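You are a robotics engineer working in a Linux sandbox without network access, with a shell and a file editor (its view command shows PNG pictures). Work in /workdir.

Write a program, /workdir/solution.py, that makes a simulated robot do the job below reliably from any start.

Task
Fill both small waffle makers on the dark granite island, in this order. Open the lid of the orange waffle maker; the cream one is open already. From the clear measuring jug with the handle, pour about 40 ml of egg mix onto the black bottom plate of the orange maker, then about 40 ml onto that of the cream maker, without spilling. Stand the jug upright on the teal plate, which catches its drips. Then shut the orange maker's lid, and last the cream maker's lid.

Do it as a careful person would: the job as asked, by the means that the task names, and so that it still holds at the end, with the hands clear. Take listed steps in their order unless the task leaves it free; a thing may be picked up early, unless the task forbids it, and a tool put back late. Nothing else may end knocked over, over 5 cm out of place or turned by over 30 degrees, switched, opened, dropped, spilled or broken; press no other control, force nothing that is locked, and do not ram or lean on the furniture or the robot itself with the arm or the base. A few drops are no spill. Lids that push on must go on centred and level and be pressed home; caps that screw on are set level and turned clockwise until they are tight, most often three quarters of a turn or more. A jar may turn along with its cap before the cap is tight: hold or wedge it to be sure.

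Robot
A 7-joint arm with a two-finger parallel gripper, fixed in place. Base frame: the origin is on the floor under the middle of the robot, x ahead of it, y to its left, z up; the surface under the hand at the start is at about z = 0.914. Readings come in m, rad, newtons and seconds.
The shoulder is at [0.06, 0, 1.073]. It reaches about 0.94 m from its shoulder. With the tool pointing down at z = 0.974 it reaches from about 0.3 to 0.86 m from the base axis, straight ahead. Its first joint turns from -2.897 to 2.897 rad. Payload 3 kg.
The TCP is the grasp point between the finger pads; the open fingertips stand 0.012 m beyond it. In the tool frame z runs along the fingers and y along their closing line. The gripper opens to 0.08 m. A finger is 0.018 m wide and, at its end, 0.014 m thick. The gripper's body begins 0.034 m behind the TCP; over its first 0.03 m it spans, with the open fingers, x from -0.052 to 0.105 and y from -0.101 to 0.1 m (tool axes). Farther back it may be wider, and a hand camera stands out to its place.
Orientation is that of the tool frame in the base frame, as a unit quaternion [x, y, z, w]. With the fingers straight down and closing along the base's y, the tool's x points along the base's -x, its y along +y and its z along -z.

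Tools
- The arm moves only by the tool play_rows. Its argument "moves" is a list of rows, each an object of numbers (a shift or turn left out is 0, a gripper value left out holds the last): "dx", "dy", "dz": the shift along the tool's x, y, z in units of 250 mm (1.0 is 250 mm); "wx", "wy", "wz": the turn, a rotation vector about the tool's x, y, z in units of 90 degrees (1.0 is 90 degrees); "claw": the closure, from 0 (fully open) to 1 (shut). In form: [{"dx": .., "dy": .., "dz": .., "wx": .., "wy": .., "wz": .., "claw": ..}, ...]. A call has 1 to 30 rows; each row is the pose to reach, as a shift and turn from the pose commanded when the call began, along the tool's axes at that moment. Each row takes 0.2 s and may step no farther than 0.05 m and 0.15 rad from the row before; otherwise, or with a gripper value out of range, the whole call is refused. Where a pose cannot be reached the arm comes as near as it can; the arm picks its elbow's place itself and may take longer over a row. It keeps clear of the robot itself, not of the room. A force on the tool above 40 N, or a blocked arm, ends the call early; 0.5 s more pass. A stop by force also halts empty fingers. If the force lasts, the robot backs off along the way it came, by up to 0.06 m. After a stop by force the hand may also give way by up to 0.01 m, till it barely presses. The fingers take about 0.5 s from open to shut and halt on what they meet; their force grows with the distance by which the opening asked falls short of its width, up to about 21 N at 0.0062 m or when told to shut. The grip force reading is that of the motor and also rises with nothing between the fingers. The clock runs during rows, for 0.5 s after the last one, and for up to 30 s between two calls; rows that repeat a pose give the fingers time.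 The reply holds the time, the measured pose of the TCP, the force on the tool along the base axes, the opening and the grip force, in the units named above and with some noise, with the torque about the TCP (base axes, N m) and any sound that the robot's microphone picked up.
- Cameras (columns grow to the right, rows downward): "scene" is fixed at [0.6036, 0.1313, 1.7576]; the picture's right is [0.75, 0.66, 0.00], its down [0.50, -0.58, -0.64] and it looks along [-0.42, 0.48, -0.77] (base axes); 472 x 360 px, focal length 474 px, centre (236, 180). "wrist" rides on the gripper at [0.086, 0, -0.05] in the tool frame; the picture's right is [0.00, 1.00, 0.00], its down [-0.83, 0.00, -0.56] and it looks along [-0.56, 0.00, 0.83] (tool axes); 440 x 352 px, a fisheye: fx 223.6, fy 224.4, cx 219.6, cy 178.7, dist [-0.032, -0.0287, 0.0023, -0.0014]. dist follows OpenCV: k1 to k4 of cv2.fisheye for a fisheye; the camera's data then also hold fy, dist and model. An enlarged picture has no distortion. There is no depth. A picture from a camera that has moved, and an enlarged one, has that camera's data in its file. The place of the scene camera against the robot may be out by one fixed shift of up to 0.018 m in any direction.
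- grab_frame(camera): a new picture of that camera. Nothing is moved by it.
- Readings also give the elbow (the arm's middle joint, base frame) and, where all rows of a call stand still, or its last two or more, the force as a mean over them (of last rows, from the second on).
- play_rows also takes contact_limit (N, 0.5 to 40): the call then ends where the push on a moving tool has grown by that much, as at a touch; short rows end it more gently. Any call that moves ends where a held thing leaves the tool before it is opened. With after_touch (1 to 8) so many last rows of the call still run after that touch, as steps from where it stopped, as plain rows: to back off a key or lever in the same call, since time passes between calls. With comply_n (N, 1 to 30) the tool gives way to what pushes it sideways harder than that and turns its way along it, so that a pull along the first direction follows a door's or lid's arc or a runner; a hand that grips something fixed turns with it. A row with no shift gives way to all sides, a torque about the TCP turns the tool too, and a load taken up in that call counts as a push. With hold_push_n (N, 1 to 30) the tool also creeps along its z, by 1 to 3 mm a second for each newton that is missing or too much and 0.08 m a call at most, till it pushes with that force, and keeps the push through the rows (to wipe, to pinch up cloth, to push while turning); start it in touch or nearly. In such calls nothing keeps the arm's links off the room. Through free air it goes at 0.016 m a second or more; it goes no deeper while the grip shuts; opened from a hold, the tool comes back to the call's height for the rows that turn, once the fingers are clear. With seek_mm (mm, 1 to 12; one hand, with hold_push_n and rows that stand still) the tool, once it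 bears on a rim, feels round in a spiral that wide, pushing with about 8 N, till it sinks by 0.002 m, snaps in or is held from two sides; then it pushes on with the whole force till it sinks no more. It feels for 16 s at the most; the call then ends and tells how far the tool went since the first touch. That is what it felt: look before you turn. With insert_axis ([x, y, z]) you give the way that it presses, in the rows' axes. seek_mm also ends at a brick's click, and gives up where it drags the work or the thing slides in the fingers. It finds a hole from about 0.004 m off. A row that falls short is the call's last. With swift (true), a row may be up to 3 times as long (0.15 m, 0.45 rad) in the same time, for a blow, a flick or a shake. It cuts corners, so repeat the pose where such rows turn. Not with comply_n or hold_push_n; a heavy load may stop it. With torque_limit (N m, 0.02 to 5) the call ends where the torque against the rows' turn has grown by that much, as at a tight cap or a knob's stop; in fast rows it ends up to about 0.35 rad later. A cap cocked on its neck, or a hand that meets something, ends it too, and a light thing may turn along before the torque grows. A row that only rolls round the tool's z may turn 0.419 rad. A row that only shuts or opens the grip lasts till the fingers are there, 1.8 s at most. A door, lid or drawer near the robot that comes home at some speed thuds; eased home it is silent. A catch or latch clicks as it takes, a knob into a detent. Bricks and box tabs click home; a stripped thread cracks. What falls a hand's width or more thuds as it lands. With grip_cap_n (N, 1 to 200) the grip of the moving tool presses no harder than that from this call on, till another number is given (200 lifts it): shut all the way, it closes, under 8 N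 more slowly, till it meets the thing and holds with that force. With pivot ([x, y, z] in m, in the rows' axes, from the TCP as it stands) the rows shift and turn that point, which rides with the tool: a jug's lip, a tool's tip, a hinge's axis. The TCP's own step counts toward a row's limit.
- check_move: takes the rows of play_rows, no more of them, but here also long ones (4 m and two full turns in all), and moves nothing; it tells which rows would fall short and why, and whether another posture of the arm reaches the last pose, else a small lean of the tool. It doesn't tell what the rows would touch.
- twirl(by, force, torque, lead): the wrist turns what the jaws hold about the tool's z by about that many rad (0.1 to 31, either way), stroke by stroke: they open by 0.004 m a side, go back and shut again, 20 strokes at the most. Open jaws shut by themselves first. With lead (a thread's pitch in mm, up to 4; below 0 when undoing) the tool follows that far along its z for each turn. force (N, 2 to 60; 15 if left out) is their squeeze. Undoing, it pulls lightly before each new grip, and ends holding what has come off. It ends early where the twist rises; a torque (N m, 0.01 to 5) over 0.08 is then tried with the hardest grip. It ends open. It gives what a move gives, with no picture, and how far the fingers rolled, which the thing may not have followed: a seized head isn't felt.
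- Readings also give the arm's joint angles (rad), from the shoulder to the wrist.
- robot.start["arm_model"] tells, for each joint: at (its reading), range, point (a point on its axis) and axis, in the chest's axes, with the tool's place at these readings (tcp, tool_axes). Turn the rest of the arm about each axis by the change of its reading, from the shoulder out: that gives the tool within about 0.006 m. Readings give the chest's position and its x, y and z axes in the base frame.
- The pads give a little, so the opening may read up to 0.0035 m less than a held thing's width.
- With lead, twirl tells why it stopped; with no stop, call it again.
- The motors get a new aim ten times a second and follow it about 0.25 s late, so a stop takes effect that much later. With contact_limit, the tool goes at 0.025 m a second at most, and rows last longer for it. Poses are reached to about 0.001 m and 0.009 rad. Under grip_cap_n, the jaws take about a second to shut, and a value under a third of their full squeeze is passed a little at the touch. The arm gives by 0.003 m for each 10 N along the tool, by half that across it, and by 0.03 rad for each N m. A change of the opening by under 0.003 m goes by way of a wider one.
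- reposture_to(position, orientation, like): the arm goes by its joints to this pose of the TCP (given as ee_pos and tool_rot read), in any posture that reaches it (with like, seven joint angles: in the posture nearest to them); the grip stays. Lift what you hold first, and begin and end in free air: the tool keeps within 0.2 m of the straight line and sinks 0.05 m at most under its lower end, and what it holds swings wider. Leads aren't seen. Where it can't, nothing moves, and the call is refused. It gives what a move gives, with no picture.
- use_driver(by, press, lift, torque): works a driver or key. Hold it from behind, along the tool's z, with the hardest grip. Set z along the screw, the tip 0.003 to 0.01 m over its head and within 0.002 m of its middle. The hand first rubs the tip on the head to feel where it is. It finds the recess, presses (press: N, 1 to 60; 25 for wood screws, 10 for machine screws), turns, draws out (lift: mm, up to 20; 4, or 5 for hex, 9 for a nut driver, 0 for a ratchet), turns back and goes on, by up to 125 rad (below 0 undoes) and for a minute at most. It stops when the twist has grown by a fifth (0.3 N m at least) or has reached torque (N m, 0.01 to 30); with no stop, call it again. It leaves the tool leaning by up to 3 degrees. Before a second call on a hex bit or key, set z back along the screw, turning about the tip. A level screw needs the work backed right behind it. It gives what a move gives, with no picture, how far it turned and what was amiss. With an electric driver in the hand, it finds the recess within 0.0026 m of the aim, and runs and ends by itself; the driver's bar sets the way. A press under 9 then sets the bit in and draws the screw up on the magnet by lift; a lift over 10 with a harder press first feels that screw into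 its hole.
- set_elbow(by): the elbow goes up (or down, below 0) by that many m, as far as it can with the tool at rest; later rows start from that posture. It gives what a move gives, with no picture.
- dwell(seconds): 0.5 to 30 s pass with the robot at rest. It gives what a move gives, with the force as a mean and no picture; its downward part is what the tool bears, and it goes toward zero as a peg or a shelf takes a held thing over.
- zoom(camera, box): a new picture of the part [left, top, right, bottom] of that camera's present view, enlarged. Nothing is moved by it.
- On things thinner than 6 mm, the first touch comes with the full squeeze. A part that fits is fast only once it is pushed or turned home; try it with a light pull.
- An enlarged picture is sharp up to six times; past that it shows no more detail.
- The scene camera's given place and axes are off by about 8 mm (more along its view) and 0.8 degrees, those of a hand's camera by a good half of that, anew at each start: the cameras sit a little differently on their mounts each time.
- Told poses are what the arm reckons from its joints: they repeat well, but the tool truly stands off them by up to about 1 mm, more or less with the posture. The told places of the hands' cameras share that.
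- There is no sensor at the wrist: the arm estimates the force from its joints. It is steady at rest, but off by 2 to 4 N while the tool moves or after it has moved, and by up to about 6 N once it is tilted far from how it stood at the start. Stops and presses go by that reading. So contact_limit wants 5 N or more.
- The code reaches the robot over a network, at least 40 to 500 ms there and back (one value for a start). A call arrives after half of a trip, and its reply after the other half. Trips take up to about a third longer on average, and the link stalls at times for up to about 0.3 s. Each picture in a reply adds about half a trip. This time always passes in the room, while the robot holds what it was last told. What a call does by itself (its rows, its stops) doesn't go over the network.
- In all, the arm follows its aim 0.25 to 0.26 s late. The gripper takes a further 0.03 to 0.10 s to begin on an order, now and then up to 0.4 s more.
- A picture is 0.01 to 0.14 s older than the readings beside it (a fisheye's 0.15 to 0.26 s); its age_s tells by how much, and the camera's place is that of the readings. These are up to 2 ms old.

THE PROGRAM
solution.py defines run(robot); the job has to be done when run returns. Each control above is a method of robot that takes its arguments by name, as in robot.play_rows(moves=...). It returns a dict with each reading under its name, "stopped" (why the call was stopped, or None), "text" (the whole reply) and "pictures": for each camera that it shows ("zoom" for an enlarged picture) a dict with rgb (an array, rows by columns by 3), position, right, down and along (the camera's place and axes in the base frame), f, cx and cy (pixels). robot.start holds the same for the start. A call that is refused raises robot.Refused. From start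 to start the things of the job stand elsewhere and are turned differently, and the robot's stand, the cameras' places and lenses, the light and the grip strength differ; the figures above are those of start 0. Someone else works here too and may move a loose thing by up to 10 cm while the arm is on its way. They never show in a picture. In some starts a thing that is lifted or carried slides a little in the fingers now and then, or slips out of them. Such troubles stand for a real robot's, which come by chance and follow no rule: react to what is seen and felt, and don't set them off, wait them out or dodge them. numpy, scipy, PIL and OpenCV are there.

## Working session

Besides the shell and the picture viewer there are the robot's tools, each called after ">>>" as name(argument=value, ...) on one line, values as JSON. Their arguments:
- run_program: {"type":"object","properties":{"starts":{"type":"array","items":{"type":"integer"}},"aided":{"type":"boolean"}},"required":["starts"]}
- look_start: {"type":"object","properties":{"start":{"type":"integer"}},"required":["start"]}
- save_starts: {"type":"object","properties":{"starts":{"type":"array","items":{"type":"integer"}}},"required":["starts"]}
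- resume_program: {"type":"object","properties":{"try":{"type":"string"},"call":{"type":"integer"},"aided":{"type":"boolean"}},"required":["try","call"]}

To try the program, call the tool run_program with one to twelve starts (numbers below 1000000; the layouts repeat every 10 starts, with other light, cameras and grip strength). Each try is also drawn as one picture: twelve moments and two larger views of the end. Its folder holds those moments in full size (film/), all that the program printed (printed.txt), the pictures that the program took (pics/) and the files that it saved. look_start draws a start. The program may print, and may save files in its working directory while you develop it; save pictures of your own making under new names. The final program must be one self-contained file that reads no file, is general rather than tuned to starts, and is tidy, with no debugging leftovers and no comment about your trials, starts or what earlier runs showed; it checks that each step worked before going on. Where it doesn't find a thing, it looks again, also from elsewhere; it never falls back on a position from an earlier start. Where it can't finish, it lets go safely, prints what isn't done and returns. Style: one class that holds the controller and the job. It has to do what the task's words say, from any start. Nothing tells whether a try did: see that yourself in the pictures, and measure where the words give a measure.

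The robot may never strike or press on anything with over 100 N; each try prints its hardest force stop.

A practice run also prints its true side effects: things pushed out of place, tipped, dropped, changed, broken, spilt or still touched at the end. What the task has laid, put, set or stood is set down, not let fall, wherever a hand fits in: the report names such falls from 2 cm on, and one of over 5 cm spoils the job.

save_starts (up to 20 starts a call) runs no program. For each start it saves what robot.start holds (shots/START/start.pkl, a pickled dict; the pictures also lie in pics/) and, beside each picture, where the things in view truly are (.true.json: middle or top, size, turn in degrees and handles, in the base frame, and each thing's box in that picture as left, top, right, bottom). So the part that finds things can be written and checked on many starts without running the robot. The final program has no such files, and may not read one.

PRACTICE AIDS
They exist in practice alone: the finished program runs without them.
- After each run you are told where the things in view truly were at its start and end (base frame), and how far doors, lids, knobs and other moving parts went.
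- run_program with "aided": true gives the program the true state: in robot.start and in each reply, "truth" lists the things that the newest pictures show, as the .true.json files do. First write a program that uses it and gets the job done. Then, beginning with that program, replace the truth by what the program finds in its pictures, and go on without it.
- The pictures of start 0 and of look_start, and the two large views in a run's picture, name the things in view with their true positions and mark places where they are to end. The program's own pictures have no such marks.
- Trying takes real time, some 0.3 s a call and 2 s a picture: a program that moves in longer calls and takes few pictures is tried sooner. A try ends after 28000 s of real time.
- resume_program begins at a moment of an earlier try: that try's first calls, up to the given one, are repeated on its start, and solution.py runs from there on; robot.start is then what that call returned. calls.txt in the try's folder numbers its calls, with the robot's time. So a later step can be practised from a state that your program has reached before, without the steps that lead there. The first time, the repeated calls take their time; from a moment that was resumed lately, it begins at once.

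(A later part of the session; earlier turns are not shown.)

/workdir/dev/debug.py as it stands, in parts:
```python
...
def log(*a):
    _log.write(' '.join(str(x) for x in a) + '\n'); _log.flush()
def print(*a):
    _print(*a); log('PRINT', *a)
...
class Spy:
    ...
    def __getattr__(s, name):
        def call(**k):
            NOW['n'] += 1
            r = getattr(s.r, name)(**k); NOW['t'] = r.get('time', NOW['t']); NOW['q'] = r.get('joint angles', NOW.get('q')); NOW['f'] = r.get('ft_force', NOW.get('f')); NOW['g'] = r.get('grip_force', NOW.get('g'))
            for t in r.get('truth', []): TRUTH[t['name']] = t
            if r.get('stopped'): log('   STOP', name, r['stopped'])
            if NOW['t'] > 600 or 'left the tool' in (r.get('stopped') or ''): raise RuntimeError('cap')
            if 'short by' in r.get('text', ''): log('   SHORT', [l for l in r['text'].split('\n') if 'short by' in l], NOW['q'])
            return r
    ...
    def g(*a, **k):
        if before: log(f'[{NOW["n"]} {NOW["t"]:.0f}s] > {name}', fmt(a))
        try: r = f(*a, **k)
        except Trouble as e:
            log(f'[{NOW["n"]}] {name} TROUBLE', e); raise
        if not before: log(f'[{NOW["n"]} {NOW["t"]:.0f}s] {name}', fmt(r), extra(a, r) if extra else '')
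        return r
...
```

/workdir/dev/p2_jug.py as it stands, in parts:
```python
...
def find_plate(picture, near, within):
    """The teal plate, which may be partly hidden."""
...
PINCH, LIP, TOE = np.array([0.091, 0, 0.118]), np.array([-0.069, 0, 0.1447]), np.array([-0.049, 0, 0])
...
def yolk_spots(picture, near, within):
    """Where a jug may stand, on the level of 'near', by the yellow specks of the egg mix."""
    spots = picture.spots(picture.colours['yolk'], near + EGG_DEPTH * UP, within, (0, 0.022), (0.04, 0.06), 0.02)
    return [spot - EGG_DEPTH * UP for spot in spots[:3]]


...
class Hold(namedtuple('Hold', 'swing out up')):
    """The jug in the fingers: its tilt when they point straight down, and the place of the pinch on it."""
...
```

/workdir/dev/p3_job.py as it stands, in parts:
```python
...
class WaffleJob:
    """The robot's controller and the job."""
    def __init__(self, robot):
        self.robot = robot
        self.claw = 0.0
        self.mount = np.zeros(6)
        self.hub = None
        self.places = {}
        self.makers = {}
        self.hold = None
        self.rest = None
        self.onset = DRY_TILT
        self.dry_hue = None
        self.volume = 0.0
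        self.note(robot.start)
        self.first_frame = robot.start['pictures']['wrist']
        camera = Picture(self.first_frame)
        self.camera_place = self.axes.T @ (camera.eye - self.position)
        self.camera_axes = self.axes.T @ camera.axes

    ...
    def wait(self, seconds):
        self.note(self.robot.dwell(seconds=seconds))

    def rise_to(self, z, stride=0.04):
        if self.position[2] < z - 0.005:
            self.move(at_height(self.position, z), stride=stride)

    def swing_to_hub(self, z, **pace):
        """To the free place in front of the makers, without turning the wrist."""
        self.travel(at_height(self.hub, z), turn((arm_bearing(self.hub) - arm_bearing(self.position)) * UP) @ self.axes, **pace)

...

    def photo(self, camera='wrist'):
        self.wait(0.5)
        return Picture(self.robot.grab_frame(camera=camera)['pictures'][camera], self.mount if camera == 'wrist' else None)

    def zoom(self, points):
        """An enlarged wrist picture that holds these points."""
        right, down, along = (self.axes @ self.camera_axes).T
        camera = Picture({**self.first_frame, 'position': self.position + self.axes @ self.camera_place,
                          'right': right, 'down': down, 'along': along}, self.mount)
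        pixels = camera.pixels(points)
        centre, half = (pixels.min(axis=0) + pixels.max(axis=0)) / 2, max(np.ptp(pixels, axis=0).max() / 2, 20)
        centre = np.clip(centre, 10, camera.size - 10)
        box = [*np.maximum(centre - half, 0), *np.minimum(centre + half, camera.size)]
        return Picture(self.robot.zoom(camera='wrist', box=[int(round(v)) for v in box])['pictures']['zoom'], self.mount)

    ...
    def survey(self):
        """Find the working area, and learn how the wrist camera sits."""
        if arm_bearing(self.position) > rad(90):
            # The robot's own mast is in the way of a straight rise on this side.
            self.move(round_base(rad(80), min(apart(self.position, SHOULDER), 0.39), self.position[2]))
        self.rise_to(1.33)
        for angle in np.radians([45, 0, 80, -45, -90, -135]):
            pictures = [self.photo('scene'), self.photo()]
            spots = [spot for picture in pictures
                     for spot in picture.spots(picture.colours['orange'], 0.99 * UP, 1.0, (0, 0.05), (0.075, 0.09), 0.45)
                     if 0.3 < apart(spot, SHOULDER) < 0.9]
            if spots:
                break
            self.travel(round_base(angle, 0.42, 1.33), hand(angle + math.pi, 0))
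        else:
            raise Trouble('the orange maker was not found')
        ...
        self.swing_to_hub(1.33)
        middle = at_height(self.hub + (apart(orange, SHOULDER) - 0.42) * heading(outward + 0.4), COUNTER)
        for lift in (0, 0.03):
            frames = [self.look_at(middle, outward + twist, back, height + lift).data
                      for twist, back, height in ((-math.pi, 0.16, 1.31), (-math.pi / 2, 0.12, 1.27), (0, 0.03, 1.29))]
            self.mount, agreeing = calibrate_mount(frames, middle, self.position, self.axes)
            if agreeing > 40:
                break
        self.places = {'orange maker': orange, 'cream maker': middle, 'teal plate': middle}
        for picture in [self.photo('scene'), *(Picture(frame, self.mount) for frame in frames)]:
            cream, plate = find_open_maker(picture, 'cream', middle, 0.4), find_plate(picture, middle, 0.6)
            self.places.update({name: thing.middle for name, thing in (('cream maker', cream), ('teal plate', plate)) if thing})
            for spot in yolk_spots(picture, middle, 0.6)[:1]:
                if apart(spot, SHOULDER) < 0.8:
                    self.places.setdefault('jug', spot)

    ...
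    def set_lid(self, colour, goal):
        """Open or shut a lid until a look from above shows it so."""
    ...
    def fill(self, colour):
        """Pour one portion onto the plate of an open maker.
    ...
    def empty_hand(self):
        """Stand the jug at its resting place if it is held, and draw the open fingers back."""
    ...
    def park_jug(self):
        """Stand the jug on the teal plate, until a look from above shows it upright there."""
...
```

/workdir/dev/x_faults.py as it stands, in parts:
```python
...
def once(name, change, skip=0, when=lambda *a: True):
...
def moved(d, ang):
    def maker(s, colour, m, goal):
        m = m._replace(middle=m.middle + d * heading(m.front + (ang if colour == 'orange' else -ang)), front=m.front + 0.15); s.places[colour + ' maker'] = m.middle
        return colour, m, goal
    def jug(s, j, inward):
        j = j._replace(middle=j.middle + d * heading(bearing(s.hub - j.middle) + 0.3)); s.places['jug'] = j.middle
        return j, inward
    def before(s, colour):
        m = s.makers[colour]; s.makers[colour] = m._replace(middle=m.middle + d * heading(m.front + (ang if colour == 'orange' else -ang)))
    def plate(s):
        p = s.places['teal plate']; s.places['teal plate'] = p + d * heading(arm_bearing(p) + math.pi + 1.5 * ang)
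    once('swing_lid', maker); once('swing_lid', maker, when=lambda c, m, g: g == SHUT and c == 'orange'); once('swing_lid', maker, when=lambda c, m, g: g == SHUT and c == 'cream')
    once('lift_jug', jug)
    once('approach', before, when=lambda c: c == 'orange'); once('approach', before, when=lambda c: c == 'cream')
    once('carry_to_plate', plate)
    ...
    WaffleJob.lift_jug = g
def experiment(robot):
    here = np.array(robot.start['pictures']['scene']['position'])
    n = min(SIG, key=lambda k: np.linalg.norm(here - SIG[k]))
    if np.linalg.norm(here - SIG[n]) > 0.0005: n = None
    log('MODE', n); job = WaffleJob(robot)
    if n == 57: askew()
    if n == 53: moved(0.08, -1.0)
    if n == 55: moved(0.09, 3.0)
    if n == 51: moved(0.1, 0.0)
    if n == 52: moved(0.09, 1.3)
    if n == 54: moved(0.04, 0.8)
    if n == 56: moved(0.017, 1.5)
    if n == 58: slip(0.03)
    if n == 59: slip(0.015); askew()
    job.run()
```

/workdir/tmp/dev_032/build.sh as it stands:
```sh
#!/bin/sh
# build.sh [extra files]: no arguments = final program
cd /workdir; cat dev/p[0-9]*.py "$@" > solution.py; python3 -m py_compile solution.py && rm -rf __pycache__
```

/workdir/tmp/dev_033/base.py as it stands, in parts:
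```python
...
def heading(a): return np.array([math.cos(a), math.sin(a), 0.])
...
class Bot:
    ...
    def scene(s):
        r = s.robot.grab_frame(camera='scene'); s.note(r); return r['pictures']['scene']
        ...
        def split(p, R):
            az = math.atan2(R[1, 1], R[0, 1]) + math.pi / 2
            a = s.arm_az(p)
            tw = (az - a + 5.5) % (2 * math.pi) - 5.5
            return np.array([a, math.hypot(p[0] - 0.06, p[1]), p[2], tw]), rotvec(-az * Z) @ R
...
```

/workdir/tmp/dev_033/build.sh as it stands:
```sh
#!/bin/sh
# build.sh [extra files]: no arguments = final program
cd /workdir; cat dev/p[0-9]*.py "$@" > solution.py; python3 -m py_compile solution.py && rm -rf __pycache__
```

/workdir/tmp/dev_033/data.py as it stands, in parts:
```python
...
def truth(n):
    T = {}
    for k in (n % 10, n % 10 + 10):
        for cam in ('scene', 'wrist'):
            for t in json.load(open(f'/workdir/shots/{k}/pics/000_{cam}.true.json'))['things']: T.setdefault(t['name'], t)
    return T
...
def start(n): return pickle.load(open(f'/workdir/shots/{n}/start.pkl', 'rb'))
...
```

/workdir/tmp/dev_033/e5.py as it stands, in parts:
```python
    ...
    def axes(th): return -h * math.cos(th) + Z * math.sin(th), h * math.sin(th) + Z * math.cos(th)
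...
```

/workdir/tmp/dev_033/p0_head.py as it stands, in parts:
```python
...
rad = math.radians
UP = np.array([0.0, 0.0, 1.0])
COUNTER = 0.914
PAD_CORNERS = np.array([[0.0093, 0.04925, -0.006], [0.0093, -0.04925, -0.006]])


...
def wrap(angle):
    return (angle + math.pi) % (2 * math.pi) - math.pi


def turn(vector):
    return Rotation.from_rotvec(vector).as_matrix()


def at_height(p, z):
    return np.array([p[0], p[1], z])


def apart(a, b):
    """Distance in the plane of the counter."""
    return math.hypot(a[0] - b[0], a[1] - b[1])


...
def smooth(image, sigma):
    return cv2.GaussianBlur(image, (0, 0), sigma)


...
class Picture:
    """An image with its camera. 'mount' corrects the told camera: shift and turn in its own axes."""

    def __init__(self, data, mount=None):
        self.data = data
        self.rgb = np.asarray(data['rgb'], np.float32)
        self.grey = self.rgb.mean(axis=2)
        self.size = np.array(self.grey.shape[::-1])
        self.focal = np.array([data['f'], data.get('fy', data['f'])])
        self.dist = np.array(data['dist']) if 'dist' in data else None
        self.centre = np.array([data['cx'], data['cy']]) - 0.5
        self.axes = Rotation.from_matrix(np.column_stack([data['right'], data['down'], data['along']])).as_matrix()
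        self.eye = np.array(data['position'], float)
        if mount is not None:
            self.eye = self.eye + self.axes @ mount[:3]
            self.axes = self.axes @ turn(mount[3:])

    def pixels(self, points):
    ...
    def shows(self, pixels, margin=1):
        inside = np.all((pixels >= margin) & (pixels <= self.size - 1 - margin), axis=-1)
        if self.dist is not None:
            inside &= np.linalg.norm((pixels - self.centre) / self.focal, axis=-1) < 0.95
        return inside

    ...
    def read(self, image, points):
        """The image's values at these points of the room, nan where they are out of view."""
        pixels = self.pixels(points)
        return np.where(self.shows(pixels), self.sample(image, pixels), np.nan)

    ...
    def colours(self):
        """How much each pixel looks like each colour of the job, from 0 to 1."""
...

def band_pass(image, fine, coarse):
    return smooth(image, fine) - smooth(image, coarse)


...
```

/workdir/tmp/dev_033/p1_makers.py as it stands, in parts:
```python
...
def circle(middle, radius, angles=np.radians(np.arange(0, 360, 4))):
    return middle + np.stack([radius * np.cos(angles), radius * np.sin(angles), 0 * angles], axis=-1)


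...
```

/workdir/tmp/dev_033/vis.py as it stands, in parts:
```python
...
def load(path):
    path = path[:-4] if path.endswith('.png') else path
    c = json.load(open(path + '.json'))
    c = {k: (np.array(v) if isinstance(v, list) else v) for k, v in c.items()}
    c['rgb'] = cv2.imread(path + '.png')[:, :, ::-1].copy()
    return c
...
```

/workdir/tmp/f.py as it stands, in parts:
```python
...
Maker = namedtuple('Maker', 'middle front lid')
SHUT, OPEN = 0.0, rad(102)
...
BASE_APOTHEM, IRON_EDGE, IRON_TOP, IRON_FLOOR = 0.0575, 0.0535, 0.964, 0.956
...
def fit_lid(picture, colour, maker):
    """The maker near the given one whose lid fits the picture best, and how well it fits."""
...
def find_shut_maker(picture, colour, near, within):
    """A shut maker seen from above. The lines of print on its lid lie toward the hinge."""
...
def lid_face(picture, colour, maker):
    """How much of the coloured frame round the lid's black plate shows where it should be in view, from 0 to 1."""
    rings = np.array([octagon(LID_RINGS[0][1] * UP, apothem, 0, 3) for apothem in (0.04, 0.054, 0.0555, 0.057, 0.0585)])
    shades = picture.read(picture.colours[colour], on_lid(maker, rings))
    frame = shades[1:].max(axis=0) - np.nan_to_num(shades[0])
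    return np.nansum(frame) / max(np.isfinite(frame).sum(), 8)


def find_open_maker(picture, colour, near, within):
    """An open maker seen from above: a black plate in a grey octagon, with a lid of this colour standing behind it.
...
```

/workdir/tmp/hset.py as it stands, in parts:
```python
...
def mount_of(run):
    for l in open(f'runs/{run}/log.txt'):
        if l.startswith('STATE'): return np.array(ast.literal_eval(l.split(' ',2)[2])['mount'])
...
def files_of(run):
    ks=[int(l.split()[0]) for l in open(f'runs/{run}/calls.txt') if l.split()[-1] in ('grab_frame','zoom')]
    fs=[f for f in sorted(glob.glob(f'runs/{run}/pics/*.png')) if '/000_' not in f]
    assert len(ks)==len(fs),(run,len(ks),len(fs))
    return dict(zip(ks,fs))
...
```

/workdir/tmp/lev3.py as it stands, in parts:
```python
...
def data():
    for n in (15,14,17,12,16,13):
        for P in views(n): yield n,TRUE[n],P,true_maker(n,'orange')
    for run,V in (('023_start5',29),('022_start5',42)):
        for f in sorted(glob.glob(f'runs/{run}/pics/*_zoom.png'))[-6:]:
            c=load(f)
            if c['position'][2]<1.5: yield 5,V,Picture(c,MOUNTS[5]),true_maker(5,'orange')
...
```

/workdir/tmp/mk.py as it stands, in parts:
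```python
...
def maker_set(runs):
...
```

View /workdir/tmp/a.png

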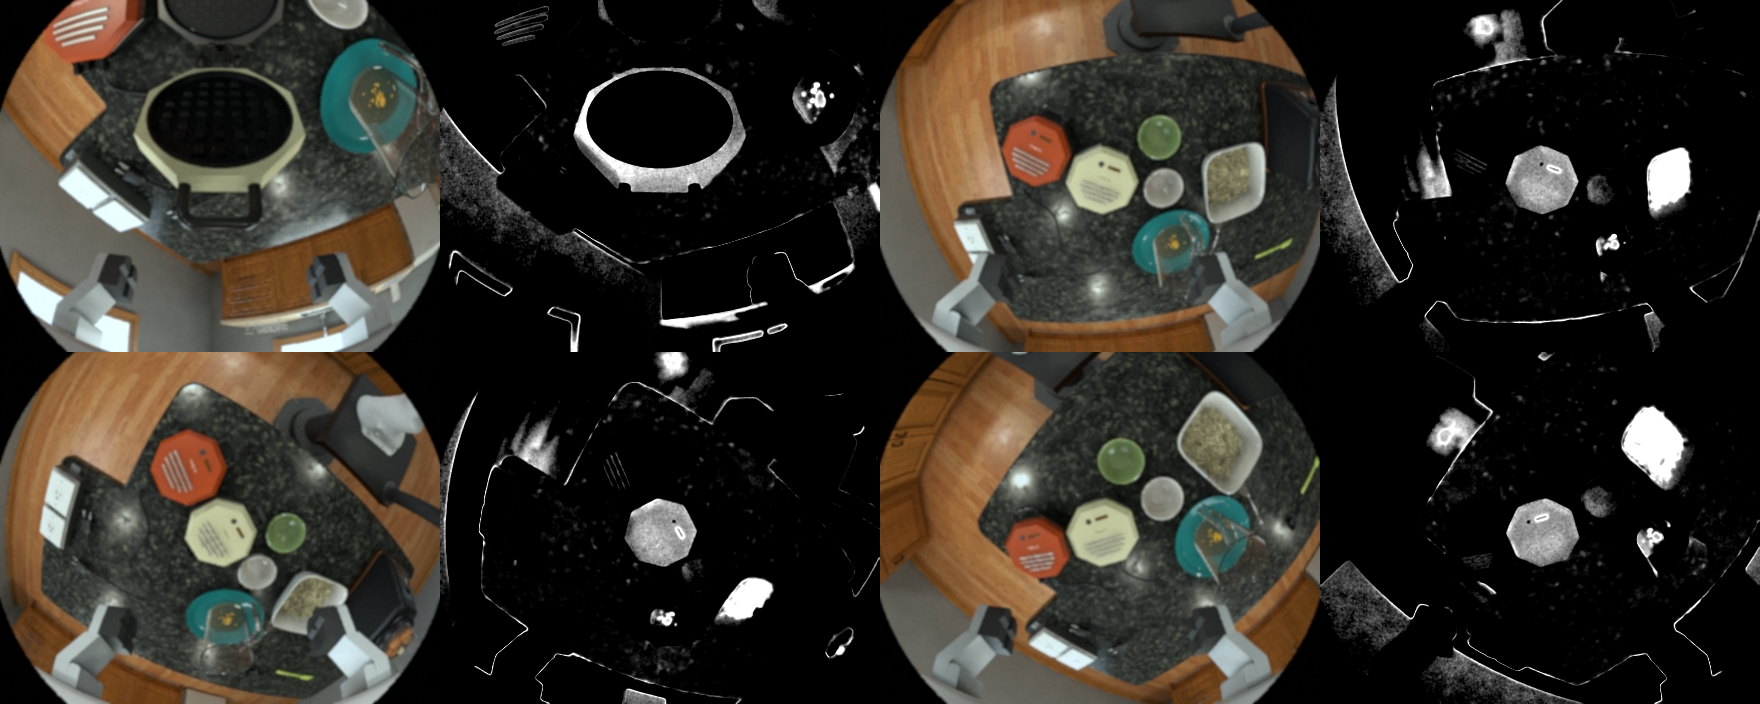

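```bash
cd /workdir && ls shots | tr '\n' ' '; cat > tmp/cast.py <<'EOF'
import sys; sys.path.insert(0,'tmp')
from hset import *
RUNS=[f'028_start{n}' for n in (10,11,16,17,18,19,22,23,24,25)]+[f'027_start{n}' for n in (12,13,14,15)]+[f'029_start{n}' for n in range(30,42)]+[f'031_start{n}' for n in (51,56,2,8)]+[f'034_start{n}' for n in (52,53,54,57,58)]+[f'033_start{n}' for n in range(100,110)]
def col(P,pts):
    px=P.pixels(pts); px=px[P.shows(px)].round().astype(int)
    return np.median(smooth(P.rgb,0.6)[px[:,1],px[:,0]],axis=0) if len(px) else np.full(3,np.nan)
def wy(c): f=max(c[0],c[1])+25; return np.array([(c[0]-c[1])/f,(c[1]-c[2])/f])
def disc(c,z,r): return np.concatenate([circle(at_height(c,z),q) for q in np.linspace(0.2,1,4)*r])
def fingers(f):
    rgb=load(f)['rgb'].astype(np.float32); h,w=rgb.shape[:2]
    return rgb
rows=[]
def final(run):
    n=int(run.split('start')[1]); F=files_of(run); T=truth(n%10)
    ws=[F[k] for k in sorted(F) if 'wrist' in F[k]]
    f=ws[-1] if run not in('028_start18','034_start58') else ws[-7]
    return n,T,f,ws
if __name__=='__main__':
    np.set_printoptions(precision=3,suppress=True,linewidth=220)
    for run in RUNS:
        n,T,f,ws=final(run); P=Picture(load(f))
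        c=col(P,disc(T['cream waffle maker']['centre'],0.995,0.035)); o=col(P,disc(T['orange waffle maker']['centre'],0.995,0.035))
        m=np.array(T['cream waffle maker']['centre']); u=heading(rad(T['cream waffle maker']['yaw']+120+180+30)); 
        R=turn(rad(T['cream waffle maker']['yaw']+120)*UP)
        gb=m+R@[-0.12,-0.07,0]; wb=m+R@[-0.123,0.033,0]
        gcol=col(P,disc(gb,0.935,0.022)); wcol=col(P,disc(wb,0.935,0.02))
        rgb=smooth(P.rgb,1.5).reshape(-1,3); grey=rgb.mean(1); st=(np.ptp(rgb,axis=1)<0.25*grey+8)&(grey>25)&(grey<110)
        stone=rgb[st].mean(0)
        print(run[4:],'cream',c.round(),wy(c),'green',wy(gcol),'white',wy(wcol),'orange',wy(o),'stone',stone/stone[1])
        rows.append([*wy(c),*wy(gcol),*wy(wcol),*wy(o),stone[0]/stone[1],stone[2]/stone[1]])
    rows=np.array(rows); print('mean',np.nanmean(rows,0)); print('sd',np.nanstd(rows,0)); print('min',np.nanmin(rows,0)); print('max',np.nanmax(rows,0))
    print(np.corrcoef(rows[:,0],rows[:,8])[0,1],np.corrcoef(rows[:,1],rows[:,9])[0,1])
EOF
python3 tmp/cast.py
```

```text
0 1 10 11 12 13 14 15 16 17 18 19 2 3 4 5 50 51 52 53 54 55 56 57 58 59 6 7 8 9 start10 cream [244. 217. 170.] [0.1   0.175] green [-0.     0.314] white [0.121 0.099] orange [0.47  0.128] stone [1.116 1.    0.861]
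start11 cream [214. 191. 154.] [0.097 0.155] green [-0.011  0.322] white [0.117 0.095] orange [0.472 0.13 ] stone [1.112 1.    0.86 ]
start16 cream [199. 177. 141.] [0.1   0.161] green [-0.016  0.318] white [0.117 0.096] orange [0.416 0.116] stone [1.118 1.    0.858]
start17 cream [245. 228. 184.] [0.063 0.162] green [-0.029  0.315] white [0.098 0.104] orange [0.47  0.112] stone [1.075 1.    0.869]
start18 cream [223. 211. 174.] [0.047 0.15 ] green [-0.069  0.312] white [0.059 0.091] orange [0.398 0.101] stone [1.029 1.    0.889]
start19 cream [204. 185. 147.] [0.082 0.168] green [-0.028  0.324] white [0.095 0.101] orange [0.396 0.113] stone [1.09  1.    0.853]
start22 cream [197. 182. 145.] [0.068 0.164] green [-0.046  0.313] white [0.08  0.102] orange [0.433 0.106] stone [1.073 1.    0.866]
start23 cream [180. 164. 130.] [0.081 0.164] green [-0.021  0.304] white [0.095 0.088] orange [0.376 0.106] stone [1.092 1.    0.866]
start24 cream [224. 203. 160.] [0.085 0.172] green [-0.026  0.316] white [0.101 0.097] orange [0.466 0.124] stone [1.09 1.   0.86]
start25 cream [216. 195. 157.] [0.089 0.156] green [-0.017  0.301] white [0.102 0.082] orange [0.423 0.116] stone [1.092 1.    0.873]
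start12 cream [190. 167. 132.] [0.105 0.163] green [-0.007  0.316] white [0.122 0.106] orange [0.433 0.112] stone [1.119 1.    0.856]
start13 cream [183. 164. 129.] [0.091 0.17 ] green [-0.021  0.324] white [0.113 0.107] orange [0.429 0.115] stone [1.113 1.    0.848]
start14 cream [198. 179. 141.] [0.085 0.17 ] green [-0.027  0.323] white [0.106 0.098] orange [0.475 0.136] stone [1.102 1.    0.855]
start15 cream [207. 190. 149.] [0.073 0.179] green [-0.021  0.308] white [0.096 0.093] orange [0.476 0.133] stone [1.093 1.    0.863]
start30 cream [229. 216. 176.] [0.054 0.156] green [-0.064  0.316] white [0.07  0.093] orange [0.33 0.1 ] stone [1.038 1.    0.878]
start31 cream [192. 172. 137.] [0.09  0.161] green [-0.026  0.317] white [0.104 0.098] orange [0.385 0.104] stone [1.108 1.    0.859]
start32 cream [219. 201. 163.] [0.072 0.156] green [-0.043  0.321] white [0.093 0.096] orange [0.424 0.113] stone [1.068 1.    0.871]
start33 cream [245. 209. 157.] [0.133 0.193] green [0.023 0.352] white [0.154 0.137] orange [0.43  0.127] stone [1.148 1.    0.817]
start34 cream [203. 192. 149.] [0.05  0.187] green [-0.065  0.331] white [0.065 0.124] orange [0.347 0.117] stone [1.044 1.    0.833]
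start35 cream [178. 164. 134.] [0.067 0.145] green [-0.048  0.301] white [0.082 0.086] orange [0.412 0.096] stone [1.071 1.    0.881]
start36 cream [194. 179. 146.] [0.065 0.152] green [-0.045  0.305] white [0.084 0.089] orange [0.432 0.117] stone [1.072 1.    0.876]
start37 cream [174. 161. 132.] [0.067 0.147] green [-0.047  0.302] white [0.08  0.087] orange [0.396 0.12 ] stone [1.071 1.    0.881]
start38 cream [202. 191. 161.] [0.048 0.13 ] green [-0.062  0.285] white [0.064 0.057] orange [0.369 0.073] stone [1.046 1.    0.923]
start39 cream [208. 186. 147.] [0.094 0.166] green [-0.023  0.319] white [0.113 0.098] orange [0.426 0.104] stone [1.104 1.    0.86 ]
start40 cream [192. 171. 134.] [0.1   0.167] green [-0.017  0.326] white [0.116 0.11 ] orange [0.395 0.109] stone [1.111 1.    0.844]
start41 cream [249. 233. 191.] [0.06 0.15] green [-0.049  0.318] white [0.086 0.084] orange [0.339 0.097] stone [1.069 1.    0.881]
start51 cream [203. 185. 147.] [0.079 0.167] green [-0.028  0.3  ] white [0.086 0.095] orange [0.473 0.133] stone [1.084 1.    0.874]
start56 cream [196. 176. 138.] [0.094 0.171] green [-0.004  0.299] white [0.107 0.099] orange [0.433 0.125] stone [1.099 1.    0.862]
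start2 cream [206. 188. 150.] [0.081 0.161] green [-0.035  0.317] white [0.092 0.099] orange [0.375 0.11 ] stone [1.09  1.    0.861]
start8 cream [193. 176. 143.] [0.079 0.154] green [-0.036  0.315] white [0.093 0.093] orange [0.427 0.106] stone [1.091 1.    0.874]
start52 cream [200. 189. 154.] [0.049 0.156] green [-0.061  0.287] white [0.065 0.073] orange [0.423 0.121] stone [1.045 1.    0.895]
start53 cream [252. 242. 198.] [0.038 0.156] green [-0.051  0.298] white [0.071 0.074] orange [0.438 0.112] stone [1.056 1.    0.892]
start54 cream [189. 175. 143.] [0.066 0.15 ] green [-0.032  0.286] white [0.086 0.071] orange [0.433 0.101] stone [1.071 1.    0.896]
start57 cream [184. 171. 139.] [0.065 0.15 ] green [-0.05   0.306] white [0.084 0.09 ] orange [0.433 0.11 ] stone [1.072 1.    0.878]
start58 cream [170. 174. 146.] [-0.019  0.138] green [-0.124  0.291] white [0.005 0.072] orange [0.282 0.084] stone [0.966 1.    0.908]
start100 cream [191. 174. 141.] [0.079 0.151] green [-0.034  0.302] white [0.096 0.086] orange [0.407 0.094] stone [1.093 1.    0.876]
start101 cream [241. 221. 178.] [0.075 0.162] green [-0.039  0.322] white [0.096 0.098] orange [0.447 0.12 ] stone [1.075 1.    0.863]
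start102 cream [203. 191. 157.] [0.053 0.147] green [-0.061  0.302] white [0.068 0.08 ] orange [0.415 0.105] stone [1.055 1.    0.894]
start103 cream [168. 156. 127.] [0.063 0.15 ] green [-0.059  0.304] white [0.084 0.091] orange [0.394 0.099] stone [1.065 1.    0.877]
start104 cream [189. 172. 138.] [0.081 0.16 ] green [-0.025  0.316] white [0.101 0.09 ] orange [0.401 0.103] stone [1.099 1.    0.861]
start105 cream [206. 189. 156.] [0.072 0.144] green [-0.049  0.301] white [0.076 0.08 ] orange [0.404 0.105] stone [1.067 1.    0.891]
start106 cream [193. 175. 140.] [0.084 0.159] green [-0.031  0.326] white [0.101 0.108] orange [0.38  0.121] stone [1.089 1.    0.854]
start107 cream [243. 228. 184.] [0.054 0.164] green [-0.047  0.32 ] white [0.078 0.093] orange [0.401 0.113] stone [1.058 1.    0.867]
start108 cream [214. 207. 171.] [0.03  0.151] green [-0.087  0.296] white [0.043 0.065] orange [0.434 0.1  ] stone [1.017 1.    0.907]
start109 cream [197. 181. 148.] [0.069 0.149] green [-0.04   0.299] white [0.083 0.081] orange [0.358 0.091] stone [1.075 1.    0.892]
mean [ 0.072  0.159 -0.038  0.311  0.09   0.092  0.413  0.111  1.078  0.871]
sd [0.024 0.012 0.024 0.013 0.024 0.014 0.041 0.013 0.031 0.02 ]
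min [-0.019  0.13  -0.124  0.285  0.005  0.057  0.282  0.073  0.966  0.817]
max [0.133 0.193 0.023 0.352 0.154 0.137 0.476 0.136 1.148 0.923]
0.9722896482927911 -0.8647671988859111
```

>>> save_starts(starts=[200,201,202,203,204,205,206,207,208,209,210,211,212,213,214,215,216,217,218,219])

```text
shots/200: start.pkl, pics/000_scene.true.json, pics/000_wrist.true.json
shots/201: start.pkl, pics/000_scene.true.json, pics/000_wrist.true.json
shots/202: start.pkl, pics/000_scene.true.json, pics/000_wrist.true.json
shots/203: start.pkl, pics/000_scene.true.json, pics/000_wrist.true.json
shots/204: start.pkl, pics/000_scene.true.json, pics/000_wrist.true.json
shots/205: start.pkl, pics/000_scene.true.json, pics/000_wrist.true.json
shots/206: start.pkl, pics/000_scene.true.json, pics/000_wrist.true.json
shots/207: start.pkl, pics/000_scene.true.json, pics/000_wrist.true.json
shots/208: start.pkl, pics/000_scene.true.json, pics/000_wrist.true.json
shots/209: start.pkl, pics/000_scene.true.json, pics/000_wrist.true.json
shots/210: start.pkl, pics/000_scene.true.json, pics/000_wrist.true.json
shots/211: start.pkl, pics/000_scene.true.json, pics/000_wrist.true.json
shots/212: start.pkl, pics/000_scene.true.json, pics/000_wrist.true.json
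shots/213: start.pkl, pics/000_scene.true.json, pics/000_wrist.true.json
shots/214: start.pkl, pics/000_scene.true.json, pics/000_wrist.true.json
shots/215: start.pkl, pics/000_scene.true.json, pics/000_wrist.true.json
shots/216: start.pkl, pics/000_scene.true.json, pics/000_wrist.true.json
shots/217: start.pkl, pics/000_scene.true.json, pics/000_wrist.true.json
shots/218: start.pkl, pics/000_scene.true.json, pics/000_wrist.true.json
shots/219: start.pkl, pics/000_scene.true.json, pics/000_wrist.true.json
```

```bash
cd /workdir && cat > tmp/cast2.py <<'EOF'
import sys; sys.path.insert(0,'tmp')
from cast import *
def tint(rgb):
    rgb=smooth(np.asarray(rgb,np.float32),1.5); grey=rgb.mean(2)
    m=(np.ptp(rgb,axis=2)<0.35*grey+8)&(grey>25)&(grey<90)
    s=np.median(rgb[m]/rgb[m][:,1:2],axis=0); return s[0],s[2],m.mean()
np.set_printoptions(precision=3,suppress=True,linewidth=220)
A=[];B=[]
for run in RUNS:
    n,T,f,ws=final(run); t=np.array([tint(load(w)['rgb']) for w in ws]); 
    sc=[tint(load(w)['rgb']) for w in sorted(glob.glob(f'runs/{run}/pics/*scene.png'))]
    P=Picture(load(f)); c=col(P,disc(T['cream waffle maker']['centre'],0.995,0.035))
    A.append([*np.median(t,0)[:2],c[0]/c[1],c[2]/c[1]])
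    if n in (58,33,108,10,38,34,53,101): print(n,'median',np.median(t,0),'min',t.min(0),'max',t.max(0),'scene',np.array(sc).ravel())
    B.append(np.abs(t-np.median(t,0)).max(0))
A=np.array(A); print(A.mean(0),A.std(0)); print('cream after',(A[:,2:]/A[:,:2]).mean(0),(A[:,2:]/A[:,:2]).std(0)); print(np.median(B,0),np.max(B,0))
S=np.array([[*tint(start(n)['pictures']['wrist']['rgb']),*tint(start(n)['pictures']['scene']['rgb'])] for n in [*range(20),*range(50,60),*range(200,220)]])
print(S.mean(0),S.std(0),S.min(0),S.max(0),sep='\n'); print(np.sort(S[:,0])); print(np.sort(S[:,3]))
EOF
python3 tmp/cast2.py
```

```text
10 median [1.129 0.845 0.347] min [1.123 0.832 0.201] max [1.196 0.859 0.589] scene [1.053 0.858 0.459 1.052 0.856 0.488 1.052 0.856 0.443]
33 median [1.177 0.792 0.333] min [1.171 0.779 0.127] max [1.196 0.824 0.494] scene [1.164 0.842 0.201 1.164 0.842 0.202 1.164 0.842 0.208]
34 median [1.04  0.829 0.334] min [1.033 0.812 0.198] max [1.097 0.838 0.522] scene [1.086 0.853 0.272 1.086 0.853 0.272 1.087 0.853 0.274]
38 median [1.042 0.918 0.361] min [1.035 0.89  0.226] max [1.128 0.931 0.59 ] scene [1.063 0.886 0.312 1.063 0.885 0.309 1.064 0.902 0.326]
53 median [1.059 0.883 0.35 ] min [1.052 0.873 0.213] max [1.121 0.892 0.587] scene [1.088 0.833 0.341 1.088 0.831 0.335 1.091 0.839 0.361]
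58 median [0.946 0.909 0.399] min [0.937 0.902 0.123] max [1.001 0.957 0.594] scene [1.036 0.871 0.283 1.036 0.871 0.283 1.039 0.873 0.302]
101 median [1.083 0.853 0.351] min [1.076 0.842 0.222] max [1.13  0.866 0.542] scene [1.067 0.857 0.507 1.067 0.856 0.507 1.068 0.852 0.472]
108 median [1.013 0.901 0.354] min [1.004 0.889 0.214] max [1.081 0.914 0.565] scene [1.032 0.902 0.236 1.031 0.902 0.23  1.032 0.903 0.237]
[1.081 0.862 1.089 0.805] [0.037 0.022 0.031 0.018]
cream after [1.008 0.934] [0.009 0.008]
[0.068 0.014 0.205] [0.13  0.054 0.276]
[1.084 0.86  0.262 1.075 0.864 0.362]
[0.032 0.027 0.079 0.033 0.019 0.079]
[0.949 0.713 0.1   0.983 0.812 0.215]
[1.142 0.91  0.412 1.176 0.895 0.525]
[0.949 1.031 1.04  1.042 1.056 1.059 1.06  1.061 1.062 1.062 1.063 1.063 1.063 1.066 1.067 1.072 1.073 1.073 1.074 1.077 1.08  1.081 1.083 1.083 1.085 1.086 1.087 1.087 1.089 1.09  1.09  1.092 1.092 1.097 1.098 1.099
 1.101 1.104 1.11  1.112 1.117 1.117 1.118 1.122 1.122 1.125 1.128 1.132 1.139 1.142]
[0.983 1.027 1.034 1.034 1.036 1.039 1.04  1.041 1.048 1.05  1.051 1.053 1.055 1.056 1.056 1.06  1.06  1.061 1.061 1.062 1.062 1.063 1.067 1.07  1.071 1.071 1.073 1.079 1.08  1.082 1.086 1.088 1.09  1.091 1.091 1.091
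 1.094 1.094 1.095 1.097 1.099 1.099 1.105 1.107 1.108 1.12  1.125 1.128 1.147 1.176]
```

```bash
cd /workdir && python3 - <<'EOF'
def edit(p,*pairs):
    s=open(p).read()
    for a,b in pairs:
        assert s.count(a)==1,(s.count(a),a); s=s.replace(a,b)
    open(p,'w').write(s)
edit('dev/p0_head.py',
("COUNTER = 0.914\n","COUNTER = 0.914\nGRANITE_TINT = np.array([1.08, 1.0, 0.86], np.float32)\n"),
('''    """An image with its camera. 'mount' corrects the told camera: shift and turn in its own axes."""

    def __init__(self, data, mount=None):
        self.data = data
        self.rgb = np.asarray(data['rgb'], np.float32)
''','''    """An image with its camera.

    'mount' corrects the told camera, as a shift and turn in its own axes; 'gains' correct its colours.
    """

    def __init__(self, data, mount=None, gains=1):
        self.data = data
        self.rgb = gains * np.asarray(data['rgb'], np.float32)
'''),
('''def band_pass(''','''def colour_gains(frames):
    """The factors on red, green and blue that take the camera's colour cast off the dark granite in these frames."""
    rgb = np.concatenate([smooth(Picture(frame).rgb, 1.5).reshape(-1, 3) for frame in frames])
    grey = rgb.mean(axis=1)
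    stone = rgb[(np.ptp(rgb, axis=1) < 0.35 * grey + 8) & (grey > 25) & (grey < 90)]
    return GRANITE_TINT / np.median(stone / stone[:, 1:2], axis=0)


def band_pass('''))
edit('dev/p3_job.py',
("        self.mount = np.zeros(6)\n","        self.mount = np.zeros(6)\n        self.gains = 1\n"),
('''    def photo(self, camera='wrist'):
        self.wait(0.5)
        return Picture(self.robot.grab_frame(camera=camera)['pictures'][camera], self.mount if camera == 'wrist' else None)
''','''    def corrected(self, frame):
        """A frame of the wrist camera, with what has been learnt about that camera."""
        return Picture(frame, self.mount, self.gains)

    def photo(self):
        self.wait(0.5)
        return self.corrected(self.robot.grab_frame(camera='wrist')['pictures']['wrist'])

    def overview(self):
        return Picture(self.robot.grab_frame(camera='scene')['pictures']['scene'])
'''),
('''        camera = Picture({**self.first_frame, 'position': self.position + self.axes @ self.camera_place,
                          'right': right, 'down': down, 'along': along}, self.mount)
''','''        camera = self.corrected({**self.first_frame, 'position': self.position + self.axes @ self.camera_place,
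                                 'right': right, 'down': down, 'along': along})
'''),
("return Picture(self.robot.zoom(camera='wrist', box=[int(round(v)) for v in box])['pictures']['zoom'], self.mount)",
 "return self.corrected(self.robot.zoom(camera='wrist', box=[int(round(v)) for v in box])['pictures']['zoom'])"),
('"""Find the working area, and learn how the wrist camera sits."""','"""Find the working area, and learn how the wrist camera sits and how it renders colours."""'),
("pictures = [self.photo('scene'), self.photo()]","pictures = [self.overview(), self.photo()]"),
('''        self.places = {'orange maker': orange,''','''        self.gains = colour_gains(frames)
        self.places = {'orange maker': orange,'''),
("[self.photo('scene'), *(Picture(frame, self.mount) for frame in frames)]","[self.overview(), *map(self.corrected, frames)]"))
EOF
grep -n "photo('" dev/p*.py; cat dev/p[0-9]*.py > tmp/f.py; python3 tmp/names.py tmp/f.py | tail -7
cat > tmp/mk6.py <<'EOF'
import sys; sys.path.insert(0,'tmp')
from mk import *
from multiprocessing import Pool
RUNS2=RUNS[10:]+[f'029_start{n}' for n in range(30,42)]+[f'031_start{n}' for n in (50,55,56)]+[f'034_start{n}' for n in (52,53,54,57,58)]
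def gains_of(run):
    F=files_of(run); k=int(re.search(r'\[(\d+) \d+s\] calibrate_mount',open(f'runs/{run}/log.txt').read())[1])
    return colour_gains([load(F[x]) for x in sorted(F) if x<=k and 'wrist' in F[x]][-3:])
G={r:gains_of(r) for r in RUNS2}
S=[s for r in RUNS2 for s in maker_set([r])]
mk=Maker(at_height(np.array([0.321,0.545,0])+0.0115*heading(rad(-119)),IRON_TOP),rad(-119),SHUT)
S+=[('locate','034_start58',files_of('034_start58')[k],mount_of('034_start58'),'cream',mk) for k in (308,312,316)]
def one(i):
    kind,run,f,M,col,mk=S[i]; row=[]
    for gn in (1,G[run]):
        P=Picture(load(f),M,gn)
        row.append(fit_lid(P,col,mk)[1] if kind=='close' or mk.lid==0 else lid_face(P,col,mk))
    ok=True
    if kind!='close':
        near=mk.middle+[0.003,0.002,0]
        got=find_open_maker(P,col,near,0.35) or find_shut_maker(P,col,near,0.35)
        ok=got is not None and got.lid==(OPEN if mk.lid else SHUT) and apart(got.middle,mk.middle)<0.004 and abs(wrap(got.front-mk.front))<0.12
    return (kind,col,mk.lid>0),row,ok,f
if __name__=='__main__':
    np.set_printoptions(precision=2,suppress=True,linewidth=200); R={}
    print({r[4:]:g.round(2).tolist() for r,g in list(G.items())[-3:]}, np.mean(list(G.values()),0), list(G.values())[0].dtype)
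    for k,row,ok,f in Pool(2).map(one,range(len(S))):
        R.setdefault(k,[]).append(row)
        if not ok or row[1]<0.3: print(k,f,row,ok)
    for k,v in sorted(R.items()):
        v=np.array(v); print(k,len(v),'min',v.min(0),'p10',np.percentile(v,10,axis=0),'med',np.median(v,0))
EOF
time python3 tmp/mk6.py
```

```text
unused {'run'}
Picture missing set() unused {'__init__'}
Hold missing {'out', 'up', 'swing'} unused set()
Trouble missing set() unused set()
Touch missing set() unused set()
Short missing set() unused set()
WaffleJob missing set() unused {'__init__'}
{'start54': [1.0099999904632568, 1.0, 0.9800000190734863], 'start57': [1.0099999904632568, 1.0, 0.9900000095367432], 'start58': [1.149999976158142, 1.0, 0.949999988079071]} [1. 1. 1.] float32
('locate', 'cream', False) runs/028_start10/pics/280_wrist.png [np.float64(0.7342429178302011), np.float64(0.706240206937231)] False
('locate', 'cream', False) runs/028_start11/pics/266_wrist.png [np.float64(0.7099937558409559), np.float64(0.7109156283875305)] False
('locate', 'cream', False) runs/028_start16/pics/273_wrist.png [np.float64(0.718693045923367), np.float64(0.7189085602776601)] False
('locate', 'cream', False) runs/028_start17/pics/272_wrist.png [np.float64(0.7500200999876859), np.float64(0.7496612001490953)] False
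('locate', 'cream', False) runs/028_start19/pics/293_wrist.png [np.float64(0.7223504607835788), np.float64(0.7234592908337842)] False
('locate', 'cream', False) runs/028_start22/pics/402_wrist.png [np.float64(0.7370782459137188), np.float64(0.7378040614747682)] False
('locate', 'cream', False) runs/028_start23/pics/300_wrist.png [np.float64(0.7003074452796083), np.float64(0.700452755670973)] False
('locate', 'cream', False) runs/028_start24/pics/302_wrist.png [np.float64(0.7186290364791708), np.float64(0.7191197414450045)] False
('locate', 'cream', False) runs/028_start25/pics/293_wrist.png [np.float64(0.7398978268323789), np.float64(0.7398608803837187)] False
('close', 'orange', False) runs/031_start56/pics/039_wrist.png [np.float64(0.07797081314029441), np.float64(0.08187907834066306)] True
('close', 'cream', True) runs/031_start56/pics/288_wrist.png [np.float64(0.05831153473094062), np.float64(0.05597889285988314)] True
('close', 'orange', False) runs/034_start52/pics/039_wrist.png [np.float64(0.08376634515024045), np.float64(0.07754487201561727)] True
('close', 'orange', True) runs/034_start52/pics/288_wrist.png [np.float64(0.027976252044937918), np.float64(0.032242925439077634)] True
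('close', 'cream', True) runs/034_start52/pics/327_wrist.png [np.float64(0.055076105907089404), np.float64(0.051058181556870134)] True
('close', 'orange', False) runs/034_start53/pics/041_wrist.png [np.float64(0.08103949933154762), np.float64(0.07763644324412444)] True
('close', 'orange', True) runs/034_start53/pics/295_wrist.png [np.float64(0.02798260648123196), np.float64(0.028235263721782748)] True
('close', 'cream', True) runs/034_start53/pics/334_wrist.png [np.float64(0.05553962446347075), np.float64(0.07525448399731544)] True
('close', 'orange', False) runs/034_start54/pics/038_wrist.png [np.float64(0.05820769069082796), np.float64(0.05888254337705666)] True
('close', 'orange', True) runs/034_start54/pics/292_wrist.png [np.float64(0.06374837706736072), np.float64(0.0640024113129438)] True
('close', 'cream', True) runs/034_start54/pics/331_wrist.png [np.float64(0.03605217934940741), np.float64(0.034024214042895885)] True
('approach', 'cream', True) 29 min [0.58 0.64] p10 [0.87 0.91] med [0.99 0.99]
('approach', 'orange', True) 30 min [0.97 0.98] p10 [1. 1.] med [1. 1.]
('close', 'cream', True) 32 min [0.04 0.03] p10 [0.1  0.13] med [0.72 0.73]
('close', 'orange', False) 34 min [0.06 0.06] p10 [0.25 0.25] med [0.72 0.73]
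('close', 'orange', True) 32 min [0.03 0.03] p10 [0.67 0.72] med [0.74 0.74]
('locate', 'cream', False) 29 min [0.44 0.6 ] p10 [0.57 0.67] med [0.72 0.72]
('locate', 'cream', True) 62 min [0.6  0.99] p10 [1. 1.] med [1. 1.]
('locate', 'orange', False) 62 min [0.61 0.64] p10 [0.66 0.66] med [0.7 0.7]
('locate', 'orange', True) 62 min [0.93 0.98] p10 [0.99 0.99] med [1. 1.]
real	0m34.128s
user	1m2.549s
sys	0m1.775s
```

```bash
cd /workdir && grep "lid 0) cream" runs/028_start1[016]/log.txt runs/029_start3[01]/log.txt | cut -c1-140; cat > tmp/yk.py <<'EOF'
import sys; sys.path.insert(0,'tmp')
from mk6 import *
def one(run):
    F=files_of(run); M=mount_of(run); L=open(f'runs/{run}/log.txt').read(); out=[]
    for k,x,y in re.findall(r'\[(\d+) \d+s\] locate Jug\(([-\d.]+),([-\d.]+),',L):
        f=F[max(j for j in F if j<=int(k) and 'wrist' in F[j])]; p=np.array([float(x),float(y),COUNTER])
        row=[]
        for gn in (1,G[run]):
            sp=yolk_spots(Picture(load(f),M,gn),p,0.35); d=[apart(s,p) for s in sp]
            row.append(next((i for i,v in enumerate(d) if v<0.03),-1))
        out.append('jug%d/%d'%tuple(row))
    for k,x,y in re.findall(r'\[(\d+) \d+s\] find_plate Plate\(([-\d.]+),([-\d.]+)\)',L):
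        if int(k) not in F or int(k)<60: continue
        p=np.array([float(x),float(y),COUNTER]); q=find_plate(Picture(load(F[int(k)]),M,G[run]),p,0.3)
        out.append('pl%.1f'%(1e3*apart(q.middle,p)) if q else 'plNONE')
    for k,x,y in re.findall(r'\[(\d+) \d+s\] locate Maker\(([-\d.]+),([-\d.]+),[-\d.]+,lid 0\) cream',L):
        m=find_shut_maker(Picture(load(F[int(k)]),M,G[run]),'cream',np.array([float(x),float(y),IRON_TOP]),0.35)
        out.append('front %.0f/%.0f'%(math.degrees(m.front),truth(int(run[-2:])%10)['cream waffle maker']['yaw']))
    return run,out
if __name__=='__main__':
    for r,o in Pool(2).map(one,RUNS2): print(r,*o)
EOF
python3 tmp/yk.py; grep STATE runs/034_start55/log.txt | tail -1; tail -3 runs/034_start55/calls.txt; grep find_rest runs/034_start55/log.txt
```

```text
runs/028_start10/log.txt:[240 402s] locate Maker(0.3650,0.5823,60.2,lid 0) cream maker
runs/028_start11/log.txt:[232 287s] locate Maker(0.6713,0.1564,14.8,lid 0) cream maker
runs/028_start16/log.txt:[237 321s] locate Maker(0.3151,0.5849,59.6,lid 0) cream maker
runs/029_start30/log.txt:[232 288s] locate Maker(0.3656,0.5847,-119.9,lid 0) cream maker
runs/029_start31/log.txt:[235 290s] locate Maker(0.6697,0.1553,-163.7,lid 0) cream maker
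028_start10 jug0/0 jug0/0 pl0.7 pl0.9 pl0.4 front -120/-120
028_start11 jug0/0 jug0/0 pl0.1 pl0.2 pl0.0 front -164/-165
028_start16 jug0/0 jug0/0 pl0.3 pl0.4 pl0.1 front -120/-120
028_start17 jug0/0 jug0/0 pl0.1 pl0.0 pl0.1 front -164/-165
028_start18 jug0/0 jug0/0 pl0.5 pl0.2 pl0.2
028_start19 jug0/0 jug0/0 pl0.0 pl0.1 pl0.0 front -119/-120
028_start22 jug0/0 jug0/0 jug0/0 pl0.1 pl0.1 pl0.1 front -120/-120
028_start23 jug0/0 jug0/0 pl0.2 pl0.1 pl0.2 front -121/-120
028_start24 jug0/0 jug0/0 pl0.1 pl0.1 pl0.1 front -118/-120
028_start25 jug0/0 jug0/0 pl0.1 pl0.1 pl0.1 front -122/-120
029_start30 jug0/0 jug0/0 pl0.4 pl3.5 pl0.1 front -120/-120
029_start31 jug0/0 jug0/0 pl0.2 pl0.2 pl0.3 front -164/-165
029_start32 jug0/0 jug0/0 pl0.1 pl0.1 pl0.0 front -119/-120
029_start33 jug0/0 jug0/0 pl1.1 pl0.9 pl0.6 front -121/-120
029_start34 jug0/0 jug0/0 pl0.2 pl0.4 pl0.1 front -118/-120
029_start35 jug0/0 jug0/0 pl0.1 pl0.1 pl0.1 front -121/-120
029_start36 jug0/0 jug0/0 pl0.1 pl0.1 pl0.0 front -119/-120
029_start37 jug0/0 jug0/0 pl0.0 pl0.0 pl0.1 front -164/-165
029_start38 jug0/0 jug0/0 pl0.1 pl0.3 pl0.1 front -120/-120
029_start39 jug0/0 jug0/0 pl0.2 pl0.1 pl0.0 front -120/-120
029_start40 jug0/0 jug0/0 pl0.0 pl3.9 pl0.2 front -120/-120
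029_start41 jug0/0 jug0/0 pl0.1 pl0.1 pl0.6 front -166/-165
031_start50 jug0/0
031_start55 jug0/0
031_start56 jug0/0 jug0/0 pl0.0 pl1.3 pl0.1 front -118/-120
034_start52 jug0/0 jug0/0 jug0/0 pl0.5 pl0.2 pl0.2 front -119/-120
034_start53 jug0/0 jug0/0 jug0/0 pl0.1 pl0.1 pl0.2 front -121/-120
034_start54 jug0/0 jug0/0 jug0/0 pl0.1 pl0.1 pl0.0 front -118/-120
034_start57 jug0/0 jug0/0 pl0.0 pl0.1 pl0.0 front -164/-165
034_start58 jug0/0 jug0/0 jug0/0 pl0.5 pl1.3 pl0.8
STATE 62 {'mount': [0.00546, 0.00496, -0.00139, -0.00199, -0.0041, 0.00305], 'hub': [0.3269, 0.3243, 1.33], 'places': {'orange maker': [0.4744, 0.4139, 0.964], 'cream maker': [0.3642, 0.4856, 0.964], 'teal plate': [0.2219, 0.6955, 0.92], 'jug': [0.1039, 0.3025, 0.914]}, 'hold': None, 'onset': 1.1606, 'rest': None, 'makers': {'orange': [[0.4744, 0.4139, 0.964], -2.2166, 1.7802], 'cream': [[0.3642, 0.4856, 0.964], -2.0988, 1.7802]}}
94 161.3 s play_rows
95 162.7 s dwell
96 166.1 s play_rows
[69 114s] find_rest ([0.2166 0.3323 0.914 ] 0.001) 
```

```bash
cd /workdir && python3 - <<'EOF'
s=open('dev/x_faults.py').read()
s=s[:s.index('def experiment')]
s=s.replace("once('swing_lid', maker); once('swing_lid', maker, when","once('swing_lid', maker, when").replace("    once('lift_jug', jug)\n","")
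s+='''def experiment(robot):
    robot.start = {**robot.start, 'pictures': robot.grab_frame(camera='wrist')['pictures']}
    job = WaffleJob(robot); A = np.array
    job.mount = A([0.00546, 0.00496, -0.00139, -0.00199, -0.0041, 0.00305]); job.hub = A([0.3269, 0.3243, 1.33])
    job.places = {'orange maker': A([0.4744, 0.4139, 0.964]), 'cream maker': A([0.3642, 0.4856, 0.964]), 'teal plate': A([0.2219, 0.6955, 0.92]), 'jug': A([0.1027, 0.3225, 0.914])}
    job.makers = {'orange': Maker(A([0.4744, 0.4139, 0.964]), -2.2166, OPEN), 'cream': Maker(A([0.3642, 0.4856, 0.964]), -2.0988, OPEN)}
    job.rest = (A([0.2166, 0.3323, 0.914]), 0.001); job.claw = 1.0; job.hold = Hold(rad(14), PINCH[0], PINCH[2])
    log('gap', job.gap, job.position)
    moved(0.09, 3.0)
    job.empty_hand(); job.rise_to(1.19); job.swing_to_hub(1.25)
    job.fill('orange'); job.fill('cream'); job.park_jug(); job.set_lid('orange', SHUT); job.set_lid('cream', SHUT)
'''
open('dev/x_res.py','w').write(s)
EOF
sed -i "s/NOW\['t'\] > 600 or/NOW['t'] > 650 or/" dev/debug.py; dev/build.sh dev/debug.py dev/x_res.py
```

```text
(no output)
```

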